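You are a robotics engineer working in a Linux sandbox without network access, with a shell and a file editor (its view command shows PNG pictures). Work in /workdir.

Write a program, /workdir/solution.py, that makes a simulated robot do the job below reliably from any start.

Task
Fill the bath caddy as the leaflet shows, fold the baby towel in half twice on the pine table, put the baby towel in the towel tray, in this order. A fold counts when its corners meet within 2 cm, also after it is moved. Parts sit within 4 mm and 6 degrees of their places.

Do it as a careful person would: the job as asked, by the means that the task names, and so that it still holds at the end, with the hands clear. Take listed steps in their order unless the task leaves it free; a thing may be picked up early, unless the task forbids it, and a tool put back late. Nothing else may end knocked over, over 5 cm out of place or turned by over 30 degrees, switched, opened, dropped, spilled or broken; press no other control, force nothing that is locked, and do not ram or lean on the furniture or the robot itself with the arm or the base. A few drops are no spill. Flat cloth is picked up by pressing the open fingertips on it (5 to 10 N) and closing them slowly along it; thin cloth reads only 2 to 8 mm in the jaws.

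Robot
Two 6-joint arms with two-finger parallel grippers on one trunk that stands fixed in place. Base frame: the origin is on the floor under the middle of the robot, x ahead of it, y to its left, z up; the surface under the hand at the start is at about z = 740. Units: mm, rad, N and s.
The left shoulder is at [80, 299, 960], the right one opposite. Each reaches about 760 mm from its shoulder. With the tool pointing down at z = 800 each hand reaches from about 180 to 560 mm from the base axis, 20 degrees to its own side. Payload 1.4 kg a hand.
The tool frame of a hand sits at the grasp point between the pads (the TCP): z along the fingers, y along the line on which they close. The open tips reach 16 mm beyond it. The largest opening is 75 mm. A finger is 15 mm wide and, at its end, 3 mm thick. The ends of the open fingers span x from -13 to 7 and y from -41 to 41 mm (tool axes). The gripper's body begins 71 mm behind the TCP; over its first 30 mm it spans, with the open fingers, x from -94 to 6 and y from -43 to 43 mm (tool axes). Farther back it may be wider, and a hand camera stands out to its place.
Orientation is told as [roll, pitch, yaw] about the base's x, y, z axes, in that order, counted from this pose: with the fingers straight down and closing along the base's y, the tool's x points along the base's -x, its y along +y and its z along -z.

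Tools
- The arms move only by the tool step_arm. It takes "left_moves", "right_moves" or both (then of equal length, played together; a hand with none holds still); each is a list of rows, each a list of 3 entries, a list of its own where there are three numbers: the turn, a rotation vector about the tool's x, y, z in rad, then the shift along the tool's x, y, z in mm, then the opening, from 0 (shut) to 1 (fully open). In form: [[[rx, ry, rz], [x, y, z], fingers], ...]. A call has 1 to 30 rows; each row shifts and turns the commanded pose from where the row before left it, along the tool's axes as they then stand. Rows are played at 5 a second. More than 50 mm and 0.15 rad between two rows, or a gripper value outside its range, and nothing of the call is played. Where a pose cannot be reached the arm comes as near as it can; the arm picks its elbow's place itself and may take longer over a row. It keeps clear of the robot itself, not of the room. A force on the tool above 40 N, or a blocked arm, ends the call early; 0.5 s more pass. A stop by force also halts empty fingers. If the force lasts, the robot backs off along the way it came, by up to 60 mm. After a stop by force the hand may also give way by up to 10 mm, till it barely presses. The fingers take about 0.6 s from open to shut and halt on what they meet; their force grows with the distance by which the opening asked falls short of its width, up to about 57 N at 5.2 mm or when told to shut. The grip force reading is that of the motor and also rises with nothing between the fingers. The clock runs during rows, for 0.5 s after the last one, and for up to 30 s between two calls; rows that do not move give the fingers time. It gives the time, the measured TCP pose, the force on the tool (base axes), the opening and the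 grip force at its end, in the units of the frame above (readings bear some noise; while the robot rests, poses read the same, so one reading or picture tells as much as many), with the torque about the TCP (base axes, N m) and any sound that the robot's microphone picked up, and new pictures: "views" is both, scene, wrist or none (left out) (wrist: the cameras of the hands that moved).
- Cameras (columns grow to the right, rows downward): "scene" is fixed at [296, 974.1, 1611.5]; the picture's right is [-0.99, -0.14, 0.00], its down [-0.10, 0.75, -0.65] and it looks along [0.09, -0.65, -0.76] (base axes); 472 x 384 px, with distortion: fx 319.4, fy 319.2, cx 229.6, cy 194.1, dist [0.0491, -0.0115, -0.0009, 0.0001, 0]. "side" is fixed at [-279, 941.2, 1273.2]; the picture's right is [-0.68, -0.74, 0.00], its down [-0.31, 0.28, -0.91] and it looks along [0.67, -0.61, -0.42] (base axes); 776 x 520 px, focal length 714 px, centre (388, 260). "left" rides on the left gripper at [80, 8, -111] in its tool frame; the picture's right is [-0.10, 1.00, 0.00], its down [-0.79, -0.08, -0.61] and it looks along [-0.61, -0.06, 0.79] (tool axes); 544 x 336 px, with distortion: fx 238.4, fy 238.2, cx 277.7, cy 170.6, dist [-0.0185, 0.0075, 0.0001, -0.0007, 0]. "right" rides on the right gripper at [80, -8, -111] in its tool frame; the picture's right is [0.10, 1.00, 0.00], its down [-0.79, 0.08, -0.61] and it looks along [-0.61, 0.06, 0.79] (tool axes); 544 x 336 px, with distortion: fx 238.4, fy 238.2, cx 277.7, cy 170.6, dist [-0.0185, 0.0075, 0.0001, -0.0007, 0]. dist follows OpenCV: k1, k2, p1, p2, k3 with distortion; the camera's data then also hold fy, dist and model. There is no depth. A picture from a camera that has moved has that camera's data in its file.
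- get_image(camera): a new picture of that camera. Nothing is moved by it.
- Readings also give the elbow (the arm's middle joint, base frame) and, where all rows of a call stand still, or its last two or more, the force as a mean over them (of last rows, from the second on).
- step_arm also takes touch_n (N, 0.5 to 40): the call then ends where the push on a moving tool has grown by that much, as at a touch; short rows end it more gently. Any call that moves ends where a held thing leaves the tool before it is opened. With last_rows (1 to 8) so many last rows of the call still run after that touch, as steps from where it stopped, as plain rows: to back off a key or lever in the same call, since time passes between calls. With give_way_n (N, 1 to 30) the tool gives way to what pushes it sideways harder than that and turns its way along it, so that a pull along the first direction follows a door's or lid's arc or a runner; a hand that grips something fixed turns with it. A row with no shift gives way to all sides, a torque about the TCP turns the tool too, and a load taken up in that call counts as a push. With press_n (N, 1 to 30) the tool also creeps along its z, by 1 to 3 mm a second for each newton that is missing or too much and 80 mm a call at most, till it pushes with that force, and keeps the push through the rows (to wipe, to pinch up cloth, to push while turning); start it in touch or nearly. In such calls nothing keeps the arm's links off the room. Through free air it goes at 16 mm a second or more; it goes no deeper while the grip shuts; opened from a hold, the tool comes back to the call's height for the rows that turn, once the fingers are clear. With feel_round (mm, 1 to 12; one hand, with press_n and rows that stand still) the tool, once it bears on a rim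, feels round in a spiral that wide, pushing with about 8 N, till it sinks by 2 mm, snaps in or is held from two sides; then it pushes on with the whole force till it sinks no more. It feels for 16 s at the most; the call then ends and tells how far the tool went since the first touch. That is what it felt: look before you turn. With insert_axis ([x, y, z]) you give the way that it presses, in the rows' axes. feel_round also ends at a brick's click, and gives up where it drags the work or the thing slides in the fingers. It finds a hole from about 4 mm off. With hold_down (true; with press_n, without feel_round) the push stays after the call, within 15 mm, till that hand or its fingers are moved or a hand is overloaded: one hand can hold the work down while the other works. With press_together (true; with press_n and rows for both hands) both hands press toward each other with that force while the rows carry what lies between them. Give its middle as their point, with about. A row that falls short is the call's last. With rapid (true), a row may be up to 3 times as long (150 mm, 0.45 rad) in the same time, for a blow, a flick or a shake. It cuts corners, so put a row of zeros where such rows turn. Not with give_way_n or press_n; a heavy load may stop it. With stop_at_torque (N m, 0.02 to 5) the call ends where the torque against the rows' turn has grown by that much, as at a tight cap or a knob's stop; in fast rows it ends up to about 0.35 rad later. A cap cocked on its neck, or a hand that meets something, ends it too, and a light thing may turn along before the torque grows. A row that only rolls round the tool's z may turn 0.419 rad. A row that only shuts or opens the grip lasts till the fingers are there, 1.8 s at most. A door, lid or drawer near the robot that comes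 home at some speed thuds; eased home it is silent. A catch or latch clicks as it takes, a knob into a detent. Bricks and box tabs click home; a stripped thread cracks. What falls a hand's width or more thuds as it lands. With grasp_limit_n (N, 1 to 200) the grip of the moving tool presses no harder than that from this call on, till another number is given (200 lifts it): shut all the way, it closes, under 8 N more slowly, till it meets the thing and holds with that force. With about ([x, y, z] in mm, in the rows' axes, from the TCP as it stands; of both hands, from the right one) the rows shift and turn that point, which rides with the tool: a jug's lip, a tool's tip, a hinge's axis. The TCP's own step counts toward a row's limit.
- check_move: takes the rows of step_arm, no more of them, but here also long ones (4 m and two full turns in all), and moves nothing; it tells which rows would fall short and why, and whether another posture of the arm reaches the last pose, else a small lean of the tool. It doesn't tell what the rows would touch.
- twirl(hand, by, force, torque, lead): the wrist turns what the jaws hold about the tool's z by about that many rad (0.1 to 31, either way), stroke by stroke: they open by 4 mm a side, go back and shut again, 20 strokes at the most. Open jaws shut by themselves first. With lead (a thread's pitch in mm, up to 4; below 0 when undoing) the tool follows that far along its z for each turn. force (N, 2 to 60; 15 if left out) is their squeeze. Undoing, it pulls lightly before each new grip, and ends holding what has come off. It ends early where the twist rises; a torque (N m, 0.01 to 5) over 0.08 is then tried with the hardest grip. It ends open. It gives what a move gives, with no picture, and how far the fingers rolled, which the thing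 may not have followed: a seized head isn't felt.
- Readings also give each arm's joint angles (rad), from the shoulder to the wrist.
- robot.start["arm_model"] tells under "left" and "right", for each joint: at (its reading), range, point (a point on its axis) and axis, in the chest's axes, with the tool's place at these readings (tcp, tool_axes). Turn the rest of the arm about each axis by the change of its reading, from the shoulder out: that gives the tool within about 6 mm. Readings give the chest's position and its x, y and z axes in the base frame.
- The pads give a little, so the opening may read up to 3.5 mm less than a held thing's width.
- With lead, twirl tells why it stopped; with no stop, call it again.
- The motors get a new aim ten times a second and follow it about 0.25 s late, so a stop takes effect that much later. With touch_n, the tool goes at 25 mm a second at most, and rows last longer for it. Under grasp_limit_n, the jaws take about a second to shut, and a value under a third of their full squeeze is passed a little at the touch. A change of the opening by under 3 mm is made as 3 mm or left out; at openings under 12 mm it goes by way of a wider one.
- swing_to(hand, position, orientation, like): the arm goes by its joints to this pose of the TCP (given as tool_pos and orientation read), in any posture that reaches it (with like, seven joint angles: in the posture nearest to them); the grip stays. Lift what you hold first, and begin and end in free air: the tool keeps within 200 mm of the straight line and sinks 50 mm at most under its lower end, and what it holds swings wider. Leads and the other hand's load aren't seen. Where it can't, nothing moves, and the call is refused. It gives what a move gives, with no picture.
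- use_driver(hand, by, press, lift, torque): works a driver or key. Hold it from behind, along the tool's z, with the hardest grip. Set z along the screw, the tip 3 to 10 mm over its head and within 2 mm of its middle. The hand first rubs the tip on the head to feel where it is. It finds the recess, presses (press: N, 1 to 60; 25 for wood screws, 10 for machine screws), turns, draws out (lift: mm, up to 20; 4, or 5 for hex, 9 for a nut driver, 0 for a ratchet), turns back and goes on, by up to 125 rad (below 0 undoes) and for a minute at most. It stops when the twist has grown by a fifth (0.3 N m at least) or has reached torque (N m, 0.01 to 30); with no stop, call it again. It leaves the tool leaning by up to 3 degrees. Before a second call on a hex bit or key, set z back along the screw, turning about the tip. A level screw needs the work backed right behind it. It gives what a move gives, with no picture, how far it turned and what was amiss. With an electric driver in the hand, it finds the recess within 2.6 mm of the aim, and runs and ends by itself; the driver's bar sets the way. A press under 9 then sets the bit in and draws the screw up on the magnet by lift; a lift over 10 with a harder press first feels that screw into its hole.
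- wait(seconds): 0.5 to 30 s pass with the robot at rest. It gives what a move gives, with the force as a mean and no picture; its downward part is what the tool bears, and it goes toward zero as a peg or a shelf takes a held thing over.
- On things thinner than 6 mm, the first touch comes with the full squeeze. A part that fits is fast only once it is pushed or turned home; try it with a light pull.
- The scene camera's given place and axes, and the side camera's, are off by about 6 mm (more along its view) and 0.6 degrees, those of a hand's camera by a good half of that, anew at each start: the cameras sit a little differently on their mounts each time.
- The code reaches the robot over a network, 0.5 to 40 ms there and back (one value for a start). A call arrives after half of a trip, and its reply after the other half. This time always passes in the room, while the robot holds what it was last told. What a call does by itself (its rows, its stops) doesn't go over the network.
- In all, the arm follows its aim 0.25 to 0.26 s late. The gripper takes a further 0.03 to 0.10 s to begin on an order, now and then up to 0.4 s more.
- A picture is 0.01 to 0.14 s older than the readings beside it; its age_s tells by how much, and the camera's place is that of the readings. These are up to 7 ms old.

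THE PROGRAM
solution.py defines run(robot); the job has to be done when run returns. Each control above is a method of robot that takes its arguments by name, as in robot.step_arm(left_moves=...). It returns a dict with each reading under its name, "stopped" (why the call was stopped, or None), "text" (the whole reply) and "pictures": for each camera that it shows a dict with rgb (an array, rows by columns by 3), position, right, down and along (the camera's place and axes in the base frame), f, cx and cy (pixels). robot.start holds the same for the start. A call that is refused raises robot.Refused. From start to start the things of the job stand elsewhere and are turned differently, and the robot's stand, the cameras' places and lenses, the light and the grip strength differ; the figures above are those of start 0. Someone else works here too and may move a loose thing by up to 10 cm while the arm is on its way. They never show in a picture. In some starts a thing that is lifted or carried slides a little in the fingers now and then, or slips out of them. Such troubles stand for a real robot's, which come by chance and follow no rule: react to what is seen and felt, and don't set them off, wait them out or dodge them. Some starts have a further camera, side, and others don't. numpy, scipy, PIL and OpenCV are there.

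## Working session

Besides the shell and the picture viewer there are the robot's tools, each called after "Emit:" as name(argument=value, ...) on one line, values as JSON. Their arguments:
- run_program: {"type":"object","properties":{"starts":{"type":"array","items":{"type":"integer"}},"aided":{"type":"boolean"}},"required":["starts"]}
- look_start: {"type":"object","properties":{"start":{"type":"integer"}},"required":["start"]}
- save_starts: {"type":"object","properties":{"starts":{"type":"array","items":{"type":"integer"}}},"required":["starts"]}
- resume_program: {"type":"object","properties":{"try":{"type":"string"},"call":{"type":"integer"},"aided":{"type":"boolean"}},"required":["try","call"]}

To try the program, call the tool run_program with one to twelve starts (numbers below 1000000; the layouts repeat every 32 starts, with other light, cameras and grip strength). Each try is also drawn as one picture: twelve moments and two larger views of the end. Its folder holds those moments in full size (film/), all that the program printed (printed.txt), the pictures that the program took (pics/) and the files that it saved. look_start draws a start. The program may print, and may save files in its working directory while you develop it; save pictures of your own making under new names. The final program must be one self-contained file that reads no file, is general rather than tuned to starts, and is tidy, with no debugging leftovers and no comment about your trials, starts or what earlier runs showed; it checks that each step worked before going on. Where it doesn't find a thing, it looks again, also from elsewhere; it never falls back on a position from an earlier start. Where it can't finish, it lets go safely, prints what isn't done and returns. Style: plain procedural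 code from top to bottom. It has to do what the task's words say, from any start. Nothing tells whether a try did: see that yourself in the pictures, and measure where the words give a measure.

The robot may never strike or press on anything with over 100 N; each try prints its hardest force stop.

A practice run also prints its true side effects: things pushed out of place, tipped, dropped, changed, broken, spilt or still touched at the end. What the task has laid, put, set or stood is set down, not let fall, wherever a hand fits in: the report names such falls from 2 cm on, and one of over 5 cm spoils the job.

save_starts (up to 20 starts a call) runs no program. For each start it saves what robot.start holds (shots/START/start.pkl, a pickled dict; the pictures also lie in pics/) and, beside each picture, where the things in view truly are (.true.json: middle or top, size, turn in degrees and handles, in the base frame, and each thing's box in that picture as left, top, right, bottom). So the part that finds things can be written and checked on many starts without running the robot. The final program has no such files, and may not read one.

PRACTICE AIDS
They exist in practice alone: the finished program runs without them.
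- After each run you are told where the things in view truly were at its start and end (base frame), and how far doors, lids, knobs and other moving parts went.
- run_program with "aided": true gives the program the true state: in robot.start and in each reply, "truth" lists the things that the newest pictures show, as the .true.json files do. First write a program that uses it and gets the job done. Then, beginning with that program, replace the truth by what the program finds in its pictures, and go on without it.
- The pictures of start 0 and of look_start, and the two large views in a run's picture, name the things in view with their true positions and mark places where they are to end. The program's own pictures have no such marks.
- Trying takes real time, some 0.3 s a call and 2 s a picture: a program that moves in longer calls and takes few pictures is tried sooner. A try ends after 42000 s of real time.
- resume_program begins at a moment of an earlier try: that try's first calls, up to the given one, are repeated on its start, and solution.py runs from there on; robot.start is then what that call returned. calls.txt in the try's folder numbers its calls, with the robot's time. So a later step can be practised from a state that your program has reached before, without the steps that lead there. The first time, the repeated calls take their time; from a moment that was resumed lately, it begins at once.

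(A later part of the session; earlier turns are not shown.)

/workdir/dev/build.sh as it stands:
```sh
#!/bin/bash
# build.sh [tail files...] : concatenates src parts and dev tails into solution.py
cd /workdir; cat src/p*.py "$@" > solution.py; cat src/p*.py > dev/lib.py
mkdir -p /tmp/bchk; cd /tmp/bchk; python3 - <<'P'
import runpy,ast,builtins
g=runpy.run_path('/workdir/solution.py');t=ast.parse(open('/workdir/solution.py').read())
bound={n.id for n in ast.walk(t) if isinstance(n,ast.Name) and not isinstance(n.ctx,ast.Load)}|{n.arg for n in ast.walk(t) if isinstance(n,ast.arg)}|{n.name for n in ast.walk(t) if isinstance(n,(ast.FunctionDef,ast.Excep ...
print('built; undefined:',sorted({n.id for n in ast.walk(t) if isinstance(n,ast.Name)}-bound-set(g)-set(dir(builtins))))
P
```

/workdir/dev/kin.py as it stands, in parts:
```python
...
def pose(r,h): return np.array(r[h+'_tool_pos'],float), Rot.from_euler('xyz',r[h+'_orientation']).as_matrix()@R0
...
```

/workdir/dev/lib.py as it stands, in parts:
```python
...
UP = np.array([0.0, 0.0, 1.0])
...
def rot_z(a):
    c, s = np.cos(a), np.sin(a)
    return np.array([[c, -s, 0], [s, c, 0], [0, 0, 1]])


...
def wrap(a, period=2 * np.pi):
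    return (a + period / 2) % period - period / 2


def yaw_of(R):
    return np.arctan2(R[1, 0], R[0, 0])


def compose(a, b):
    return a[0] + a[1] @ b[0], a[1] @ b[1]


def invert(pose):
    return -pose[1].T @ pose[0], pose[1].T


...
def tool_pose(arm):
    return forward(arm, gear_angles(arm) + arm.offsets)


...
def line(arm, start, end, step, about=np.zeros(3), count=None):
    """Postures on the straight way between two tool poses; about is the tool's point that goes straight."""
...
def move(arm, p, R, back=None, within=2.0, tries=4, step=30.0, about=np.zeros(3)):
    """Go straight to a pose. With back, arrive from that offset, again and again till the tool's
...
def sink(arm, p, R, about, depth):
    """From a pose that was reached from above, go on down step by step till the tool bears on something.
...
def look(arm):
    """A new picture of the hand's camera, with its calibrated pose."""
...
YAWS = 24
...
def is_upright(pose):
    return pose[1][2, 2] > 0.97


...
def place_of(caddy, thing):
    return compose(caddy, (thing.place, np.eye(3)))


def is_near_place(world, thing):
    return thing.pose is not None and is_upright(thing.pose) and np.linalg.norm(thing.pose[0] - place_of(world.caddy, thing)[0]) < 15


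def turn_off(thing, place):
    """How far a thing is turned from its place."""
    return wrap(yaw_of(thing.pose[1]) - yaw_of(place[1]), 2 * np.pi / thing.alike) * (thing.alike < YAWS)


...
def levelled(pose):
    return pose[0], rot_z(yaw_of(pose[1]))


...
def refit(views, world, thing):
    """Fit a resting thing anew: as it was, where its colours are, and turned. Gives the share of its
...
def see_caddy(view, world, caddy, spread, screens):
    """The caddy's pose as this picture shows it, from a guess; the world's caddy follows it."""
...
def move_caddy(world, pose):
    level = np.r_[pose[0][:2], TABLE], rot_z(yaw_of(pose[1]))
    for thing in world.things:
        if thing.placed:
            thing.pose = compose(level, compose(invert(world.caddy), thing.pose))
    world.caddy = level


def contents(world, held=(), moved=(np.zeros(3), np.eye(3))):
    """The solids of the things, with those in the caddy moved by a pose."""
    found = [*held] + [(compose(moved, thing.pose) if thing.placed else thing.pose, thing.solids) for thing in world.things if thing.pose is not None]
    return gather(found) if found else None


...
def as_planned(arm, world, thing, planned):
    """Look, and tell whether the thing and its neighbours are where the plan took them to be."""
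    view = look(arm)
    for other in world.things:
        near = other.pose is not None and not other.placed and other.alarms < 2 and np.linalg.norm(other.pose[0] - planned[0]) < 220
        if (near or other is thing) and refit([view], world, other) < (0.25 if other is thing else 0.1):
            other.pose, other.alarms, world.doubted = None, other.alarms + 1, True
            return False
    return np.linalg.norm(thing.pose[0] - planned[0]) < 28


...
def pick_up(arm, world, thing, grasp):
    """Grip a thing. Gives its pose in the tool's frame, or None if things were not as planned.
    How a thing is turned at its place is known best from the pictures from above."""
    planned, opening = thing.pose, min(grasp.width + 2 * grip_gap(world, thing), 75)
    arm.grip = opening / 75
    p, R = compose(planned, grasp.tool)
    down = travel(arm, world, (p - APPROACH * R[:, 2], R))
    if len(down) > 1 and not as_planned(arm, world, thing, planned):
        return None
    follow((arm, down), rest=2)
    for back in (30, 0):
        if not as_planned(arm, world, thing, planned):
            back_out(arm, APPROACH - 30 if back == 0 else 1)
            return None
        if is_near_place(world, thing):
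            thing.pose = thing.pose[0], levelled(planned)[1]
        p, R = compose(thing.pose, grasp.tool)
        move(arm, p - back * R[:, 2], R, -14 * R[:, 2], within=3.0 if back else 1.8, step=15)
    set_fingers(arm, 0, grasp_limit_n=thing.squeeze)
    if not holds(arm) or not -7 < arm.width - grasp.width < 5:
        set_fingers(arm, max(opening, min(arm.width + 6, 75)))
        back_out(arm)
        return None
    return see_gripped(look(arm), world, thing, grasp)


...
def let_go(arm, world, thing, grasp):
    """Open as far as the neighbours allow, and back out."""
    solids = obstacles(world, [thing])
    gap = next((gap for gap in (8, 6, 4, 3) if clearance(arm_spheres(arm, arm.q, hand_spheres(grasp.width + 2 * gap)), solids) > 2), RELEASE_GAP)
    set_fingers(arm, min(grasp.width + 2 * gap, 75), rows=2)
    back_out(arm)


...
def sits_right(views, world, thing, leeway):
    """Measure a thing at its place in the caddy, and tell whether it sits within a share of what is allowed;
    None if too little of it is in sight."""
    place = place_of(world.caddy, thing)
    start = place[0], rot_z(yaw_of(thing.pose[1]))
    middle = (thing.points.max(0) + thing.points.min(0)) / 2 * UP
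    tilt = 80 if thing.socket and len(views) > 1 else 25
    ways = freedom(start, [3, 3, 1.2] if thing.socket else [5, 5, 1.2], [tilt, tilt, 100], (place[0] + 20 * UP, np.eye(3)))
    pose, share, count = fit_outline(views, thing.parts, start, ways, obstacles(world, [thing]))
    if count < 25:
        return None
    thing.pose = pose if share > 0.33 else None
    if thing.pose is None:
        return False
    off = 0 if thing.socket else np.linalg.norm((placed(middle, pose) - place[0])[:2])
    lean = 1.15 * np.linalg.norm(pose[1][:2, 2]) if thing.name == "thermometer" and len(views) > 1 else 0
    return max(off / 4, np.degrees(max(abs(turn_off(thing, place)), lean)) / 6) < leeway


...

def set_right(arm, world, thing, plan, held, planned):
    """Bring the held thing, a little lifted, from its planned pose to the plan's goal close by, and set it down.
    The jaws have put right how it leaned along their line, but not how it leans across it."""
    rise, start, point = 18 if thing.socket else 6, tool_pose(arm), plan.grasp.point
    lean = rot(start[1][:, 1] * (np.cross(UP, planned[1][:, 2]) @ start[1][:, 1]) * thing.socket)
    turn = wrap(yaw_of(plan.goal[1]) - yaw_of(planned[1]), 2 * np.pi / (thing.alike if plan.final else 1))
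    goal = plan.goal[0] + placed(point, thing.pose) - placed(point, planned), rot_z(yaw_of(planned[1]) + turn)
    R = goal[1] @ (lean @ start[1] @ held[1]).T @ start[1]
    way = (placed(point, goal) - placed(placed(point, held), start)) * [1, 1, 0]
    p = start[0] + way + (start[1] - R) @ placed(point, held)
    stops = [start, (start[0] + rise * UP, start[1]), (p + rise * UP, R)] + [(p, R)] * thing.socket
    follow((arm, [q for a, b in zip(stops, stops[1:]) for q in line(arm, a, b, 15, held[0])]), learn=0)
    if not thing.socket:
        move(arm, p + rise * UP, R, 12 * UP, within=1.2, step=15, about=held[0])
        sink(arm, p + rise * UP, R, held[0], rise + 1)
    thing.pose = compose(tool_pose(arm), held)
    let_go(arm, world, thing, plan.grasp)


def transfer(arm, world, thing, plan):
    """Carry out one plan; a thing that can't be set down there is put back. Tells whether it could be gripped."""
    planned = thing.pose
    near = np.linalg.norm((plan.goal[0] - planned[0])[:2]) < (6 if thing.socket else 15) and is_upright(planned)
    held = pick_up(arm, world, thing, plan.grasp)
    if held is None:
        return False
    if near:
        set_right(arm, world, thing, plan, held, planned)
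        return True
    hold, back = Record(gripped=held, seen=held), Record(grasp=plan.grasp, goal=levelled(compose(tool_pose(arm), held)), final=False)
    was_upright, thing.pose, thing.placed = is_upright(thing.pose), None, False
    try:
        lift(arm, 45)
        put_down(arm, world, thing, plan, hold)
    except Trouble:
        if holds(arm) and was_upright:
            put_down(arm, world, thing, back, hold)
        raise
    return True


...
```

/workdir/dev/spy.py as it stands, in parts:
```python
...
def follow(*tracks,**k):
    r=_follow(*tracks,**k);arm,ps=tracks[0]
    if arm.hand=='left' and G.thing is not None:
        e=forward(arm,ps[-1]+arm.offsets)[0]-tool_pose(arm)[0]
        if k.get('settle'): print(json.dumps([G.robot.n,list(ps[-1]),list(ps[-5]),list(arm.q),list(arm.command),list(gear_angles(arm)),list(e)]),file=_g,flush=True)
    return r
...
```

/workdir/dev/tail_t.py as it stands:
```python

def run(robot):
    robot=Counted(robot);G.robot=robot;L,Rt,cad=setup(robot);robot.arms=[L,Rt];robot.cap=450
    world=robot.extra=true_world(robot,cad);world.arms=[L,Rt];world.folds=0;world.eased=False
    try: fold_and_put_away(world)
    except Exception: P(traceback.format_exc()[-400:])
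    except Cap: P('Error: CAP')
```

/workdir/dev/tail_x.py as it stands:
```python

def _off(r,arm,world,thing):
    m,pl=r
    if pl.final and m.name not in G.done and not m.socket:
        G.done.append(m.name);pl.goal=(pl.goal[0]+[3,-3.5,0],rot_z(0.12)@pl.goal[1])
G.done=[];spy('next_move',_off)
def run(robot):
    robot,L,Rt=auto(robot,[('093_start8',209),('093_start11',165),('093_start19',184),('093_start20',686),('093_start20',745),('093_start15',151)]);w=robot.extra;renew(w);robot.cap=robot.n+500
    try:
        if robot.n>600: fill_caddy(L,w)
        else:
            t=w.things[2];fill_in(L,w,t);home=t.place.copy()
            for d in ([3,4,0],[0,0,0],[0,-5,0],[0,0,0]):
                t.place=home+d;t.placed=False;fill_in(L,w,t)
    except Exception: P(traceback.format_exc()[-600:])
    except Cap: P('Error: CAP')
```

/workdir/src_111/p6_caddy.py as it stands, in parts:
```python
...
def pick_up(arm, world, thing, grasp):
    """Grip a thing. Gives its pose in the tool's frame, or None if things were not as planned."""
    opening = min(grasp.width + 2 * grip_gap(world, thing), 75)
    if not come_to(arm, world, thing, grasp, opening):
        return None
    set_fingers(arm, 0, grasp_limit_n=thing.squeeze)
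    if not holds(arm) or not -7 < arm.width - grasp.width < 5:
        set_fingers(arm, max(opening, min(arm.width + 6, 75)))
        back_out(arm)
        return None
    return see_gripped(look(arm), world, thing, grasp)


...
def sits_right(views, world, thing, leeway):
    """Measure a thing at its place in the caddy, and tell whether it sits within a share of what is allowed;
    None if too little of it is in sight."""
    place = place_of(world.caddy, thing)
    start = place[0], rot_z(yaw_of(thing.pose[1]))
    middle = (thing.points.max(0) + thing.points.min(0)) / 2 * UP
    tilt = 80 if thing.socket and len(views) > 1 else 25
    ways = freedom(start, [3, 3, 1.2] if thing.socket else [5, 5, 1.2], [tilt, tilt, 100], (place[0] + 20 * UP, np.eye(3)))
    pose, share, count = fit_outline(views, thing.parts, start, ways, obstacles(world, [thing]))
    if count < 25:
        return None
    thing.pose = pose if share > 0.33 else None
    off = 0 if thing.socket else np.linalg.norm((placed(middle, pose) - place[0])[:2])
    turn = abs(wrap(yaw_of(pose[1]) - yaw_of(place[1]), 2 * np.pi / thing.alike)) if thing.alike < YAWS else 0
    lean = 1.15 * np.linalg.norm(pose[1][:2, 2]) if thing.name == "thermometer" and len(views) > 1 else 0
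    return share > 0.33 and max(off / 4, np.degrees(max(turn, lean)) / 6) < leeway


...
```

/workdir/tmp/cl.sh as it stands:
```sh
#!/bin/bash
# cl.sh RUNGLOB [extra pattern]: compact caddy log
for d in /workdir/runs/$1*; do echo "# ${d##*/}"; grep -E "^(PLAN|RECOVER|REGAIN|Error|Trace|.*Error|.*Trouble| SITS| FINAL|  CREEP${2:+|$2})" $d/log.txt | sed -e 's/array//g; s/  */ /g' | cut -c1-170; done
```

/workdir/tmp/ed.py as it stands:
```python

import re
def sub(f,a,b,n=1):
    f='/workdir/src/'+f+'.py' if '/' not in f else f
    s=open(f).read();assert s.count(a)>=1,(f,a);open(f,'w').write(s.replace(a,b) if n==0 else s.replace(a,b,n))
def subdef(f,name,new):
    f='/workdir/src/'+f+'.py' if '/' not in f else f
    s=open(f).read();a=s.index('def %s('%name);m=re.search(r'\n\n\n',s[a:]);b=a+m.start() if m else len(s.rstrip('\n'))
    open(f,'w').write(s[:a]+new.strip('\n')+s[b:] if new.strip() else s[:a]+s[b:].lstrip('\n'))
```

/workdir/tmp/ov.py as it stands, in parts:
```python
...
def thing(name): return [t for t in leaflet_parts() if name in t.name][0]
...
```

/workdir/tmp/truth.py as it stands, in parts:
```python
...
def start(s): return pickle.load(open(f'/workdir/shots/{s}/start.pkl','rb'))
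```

```bash
cd /workdir/tmp && python3 - <<'E'
from ed import *
sub('p6_caddy','''        if thing.placed:
            thing.pose = compose(level,''','''        if is_near_place(world, thing):
            thing.pose = compose(level,''')
sub('p6_caddy','''    """Look, and tell whether the thing and its neighbours are where the plan took them to be."""
    view = look(arm)
    for other in world.things:
        near = other.pose is not None and not other.placed and other.alarms < 2 and np.linalg.norm(other.pose[0] - planned[0]) < 220
        if (near or other is thing) and refit(''','''    """Look, and tell whether the thing and its neighbours are where the plan took them to be.
    What is in the caddy is half hidden, and goes by where the caddy is seen."""
    view = look(arm)
    if is_near_place(world, thing):
        see_caddy(view, world, world.caddy, 4, contents(world))
    for other in [other for other in world.things if other.pose is not None and not is_near_place(world, other)]:
        near = other.alarms < 2 and np.linalg.norm(other.pose[0] - planned[0]) < 220
        if (near or other is thing) and refit(''')
sub('p6_caddy','''not as planned.
    How a thing is turned at its place is known best from the pictures from above."""
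    planned, opening''','''not as planned."""
    planned, opening''')
sub('p6_caddy','''        if is_near_place(world, thing):
            thing.pose = thing.pose[0], levelled(planned)[1]
''','')
subdef('p6_caddy','set_right','''def set_right(arm, world, thing, plan, held):
    """Bring the held thing, a little lifted, to its place close by, or give it the plan's direction where it stands."""
    start, (p, R) = tool_pose(arm), compose(tool_pose(arm), held)
    if plan.final:
        place = place_of(world.caddy, thing)
        goal = np.r_[place[0][:2], p[2]], rot_z(yaw_of(R) - turn_off(thing, (p, R), place))
    else:
        goal = p, plan.goal[1]
    p, R = compose(goal, invert(held))
    stops = [start, (start[0] + 8 * UP, start[1]), (p + 8 * UP, R)] + [(p, R)] * thing.socket
    follow((arm, [q for a, b in zip(stops, stops[1:]) for q in line(arm, a, b, 15, held[0])]), learn=0)
    if not thing.socket:
        move(arm, p + 7 * UP, R, 12 * UP, within=1.2, step=15, about=held[0])
        sink(arm, p + 7 * UP, R, held[0], 7)
    thing.pose = compose(tool_pose(arm), held)
    let_go(arm, world, thing, plan.grasp)''')
sub('p6_caddy','set_right(arm, world, thing, plan, held, planned)','set_right(arm, world, thing, plan, held)')
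sub('p6_caddy','''    planned = thing.pose
    near = np.linalg.norm((plan.goal[0] - planned[0])[:2]) < (6 if thing.socket else 15) and is_upright(planned)''','''    near = np.linalg.norm((plan.goal[0] - thing.pose[0])[:2]) < (8 if thing.socket else 15) and is_upright(thing.pose)''')
subdef('p5_plan','turn_off','''def turn_off(thing, pose, place):
    """How far a thing at this pose is turned from its place."""
    return wrap(yaw_of(pose[1]) - yaw_of(place[1]), 2 * np.pi / thing.alike) * (thing.alike < YAWS)''')
sub('p5_plan','turn_off(thing, place)','turn_off(thing, thing.pose, place)',0)
sub('p6_caddy','turn_off(thing, place)','turn_off(thing, pose, place)')
sub('p6_caddy','''    if thing.pose is None:
        return False
    off =''','''    off =''')
sub('p6_caddy','return max(off / 4','return share > 0.33 and max(off / 4')
E
cd .. && sed -i 's/robot.n+500/robot.n+420/' dev/tail_x.py && dev/build.sh dev/common.py dev/spy.py dev/spyt.py dev/tail_x.py
```

```text
built; undefined: ['RESUME']
```

Emit:
resume_program(try="093_start19", call=184, aided=true)

```text
start 19: the program ran to its end; ended at 1074 s after 403 calls; force stops 0; side effects: none; picture: runs/114_start19/film.png
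truly, at the start (base frame, mm): bath caddy middle [559.0, 358.0, 760.0], turned -90.0 degrees; bath foam bottle middle [680.0, 443.0, 802.0], turned -100.0 degrees; shampoo bottle middle [680.0, 542.0, 799.0], turned 16.0 degrees; body milk bottle middle [313.0, 601.0, 794.0], turned -131.0 degrees; massage oil bottle middle [398.0, 331.0, 789.0], turned -97.0 degrees; caddy divider middle [434.0, 567.0, 769.0], turned -96.0 degrees; caddy divider middle [429.0, 516.0, 769.0], turned -96.0 degrees; baby soap middle [534.0, 633.0, 752.0], turned 151.0 degrees; cream jar middle [347.0, 451.0, 763.0], turned -85.0 degrees; little duck middle [551.0, 539.0, 764.0], turned 176.0 degrees; baby hairbrush middle [345.0, 252.0, 805.0], turned -110.0 degrees; bath thermometer middle [405.0, 233.0, 797.0], turned -110.0 degrees; baby towel middle [575.0, 58.0, 745.0], its own corners [[410.0, 192.0, 743.0], [403.0, -67.0, 743.0], [740.0, -54.0, 743.0], [748.0, 172.0, 743.0]], 95% lying open; pine table top [695.0, 200.0, 740.0], turned -90.0 degrees; towel tray top [543.0, -216.0, 744.0], turned -103.0 degrees; brush block middle [376.0, 244.0, 756.0], turned -110.0 degrees
truly, at the end (base frame, mm): bath caddy middle [559.0, 358.0, 760.0], turned -90.0 degrees; bath foam bottle middle [680.0, 443.0, 802.0], turned -100.0 degrees; shampoo bottle middle [680.0, 542.0, 799.0], turned 16.0 degrees; body milk bottle middle [313.0, 601.0, 794.0], turned -131.0 degrees; massage oil bottle middle [398.0, 331.0, 789.0], turned -97.0 degrees; caddy divider middle [529.0, 413.0, 769.0], turned -90.0 degrees; caddy divider middle [531.0, 337.0, 769.0], turned -90.0 degrees; baby soap middle [531.0, 450.0, 758.0], turned -90.0 degrees; cream jar middle [347.0, 451.0, 763.0], turned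 -85.0 degrees; little duck middle [551.0, 539.0, 764.0], turned 176.0 degrees; baby hairbrush middle [345.0, 252.0, 805.0], turned -110.0 degrees; bath thermometer middle [405.0, 233.0, 797.0], turned -110.0 degrees; baby towel middle [575.0, 58.0, 745.0], its own corners [[410.0, 192.0, 743.0], [403.0, -67.0, 743.0], [740.0, -54.0, 743.0], [748.0, 172.0, 743.0]], 95% lying open; pine table top [695.0, 200.0, 740.0], turned -90.0 degrees; towel tray top [543.0, -216.0, 744.0], turned -103.0 degrees; slotted block middle [431.0, 538.0, 750.0], turned -96.0 degrees
```

Emit:
resume_program(try="093_start20", call=745, aided=true)

```text
start 20: the program ran to its end; ended at 1282 s after 34 calls; force stops 0; side effects: none; picture: runs/115_start20/film.png
truly, at the start (base frame, mm): bath caddy middle [529.0, 210.0, 760.0], turned -75.0 degrees; bath foam bottle middle [444.0, 414.0, 802.0], turned 134.0 degrees; shampoo bottle middle [536.0, 462.0, 799.0], turned -142.0 degrees; body milk bottle middle [675.0, 499.0, 794.0], turned -14.0 degrees; massage oil bottle middle [287.0, 279.0, 789.0], turned 171.0 degrees; caddy divider middle [338.0, 492.0, 769.0], turned -91.0 degrees; caddy divider middle [336.0, 440.0, 769.0], turned -91.0 degrees; baby soap middle [563.0, 586.0, 752.0], turned 81.0 degrees; cream jar middle [352.0, 350.0, 763.0], turned 124.0 degrees; little duck middle [377.0, 270.0, 764.0], turned -147.0 degrees; baby hairbrush middle [293.0, 188.0, 805.0], turned -93.0 degrees; bath thermometer middle [355.0, 188.0, 797.0], turned -93.0 degrees; baby towel middle [475.0, -85.0, 745.0], its own corners [[309.0, 48.0, 743.0], [305.0, -212.0, 743.0], [641.0, -196.0, 743.0], [647.0, 30.0, 743.0]], 96% lying open; pine table top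 [645.0, 50.0, 740.0], turned -90.0 degrees; towel tray top [532.0, -398.0, 744.0], turned -62.0 degrees; slotted block middle [337.0, 466.0, 750.0], turned -91.0 degrees
truly, at the end (base frame, mm): bath caddy middle [529.0, 210.0, 760.0], turned -75.0 degrees; bath foam bottle middle [543.0, 318.0, 808.0], turned 133.0 degrees; shampoo bottle middle [558.0, 263.0, 805.0], turned 148.0 degrees; body milk bottle middle [570.0, 208.0, 800.0], turned 1.0 degrees; massage oil bottle middle [585.0, 154.0, 795.0], turned -97.0 degrees; caddy divider middle [486.0, 256.0, 769.0], turned -75.0 degrees; caddy divider middle [506.0, 182.0, 769.0], turned -75.0 degrees; baby soap middle [478.0, 291.0, 758.0], turned -76.0 degrees; cream jar middle [499.0, 220.0, 769.0], turned 66.0 degrees; little duck middle [517.0, 143.0, 770.0], turned -72.0 degrees; baby hairbrush middle [525.0, 85.0, 806.0], turned -75.0 degrees; bath thermometer middle [595.0, 107.0, 798.0], turned -90.0 degrees; baby towel middle [475.0, -85.0, 745.0], its own corners [[309.0, 48.0, 743.0], [305.0, -212.0, 743.0], [641.0, -196.0, 743.0], [647.0, 30.0, 743.0]], 96% lying open; pine table top [645.0, 50.0, 740.0], turned -90.0 degrees; towel tray top [532.0, -398.0, 744.0], turned -62.0 degrees; brush block middle [329.0, 188.0, 756.0], turned -92.0 degrees
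```

```bash
cd /workdir && tmp/cl.sh 114 | grep -v PLAN; tmp/cl.sh 115 | grep -v 'FINAL.* True.*tilt 0'
```

```text
# 114_start19
 FINAL 382 soap False s0.77 n138 (([5.6, 5.3, 0.4]), 8, 't1') TRUE off [6. 6. 0.5] yaw 8 tilt 0
 FINAL 419 soap False s0.84 n144 (([-6.5, 2.3, 0.4]), 3, 't1') TRUE off [-7. 1. 0.5] yaw 3 tilt 0
 FINAL 455 soap True s0.79 n147 (([ 2.6, -0.9, 1. ]), 0, 't2') TRUE off [ 3. -2. 0.5] yaw -1 tilt 0
 FINAL 491 soap True s0.76 n147 (([0.2, 0.1, 1.2]), 1, 't1') TRUE off [-0. -1. 0.5] yaw 0 tilt 0
 FINAL 521 soap True s0.85 n146 (([-0.9, -0. , 0.4]), 4, 't1') TRUE off [-1. -1. 0.5] yaw 1 tilt 0
 FINAL 554 soap True s0.80 n146 (([1. , 1.1, 0.7]), 2, 't2') TRUE off [1. 1. 0.5] yaw 0 tilt 0
 FINAL 587 soap True s0.79 n145 (([0.6, 1.7, 0.7]), 2, 't2') TRUE off [1. 1. 0.5] yaw 0 tilt 0
# 115_start20
PLAN 746 thermometer final c3 (1, 0) l0.5 [597.6 108.6 745.9]
 SITS 762 thermometer True s0.77 n55 (([ 0.3, -0.1, -0.1]), 76, 't0') TRUE off [0.6 0.1 0. ] yaw 0 tilt 0
```

```bash
cd /workdir
dev/build.sh dev/common.py dev/spy.py dev/spyt.py dev/tail_t.py
```

```text
built; undefined: ['RESUME']
```

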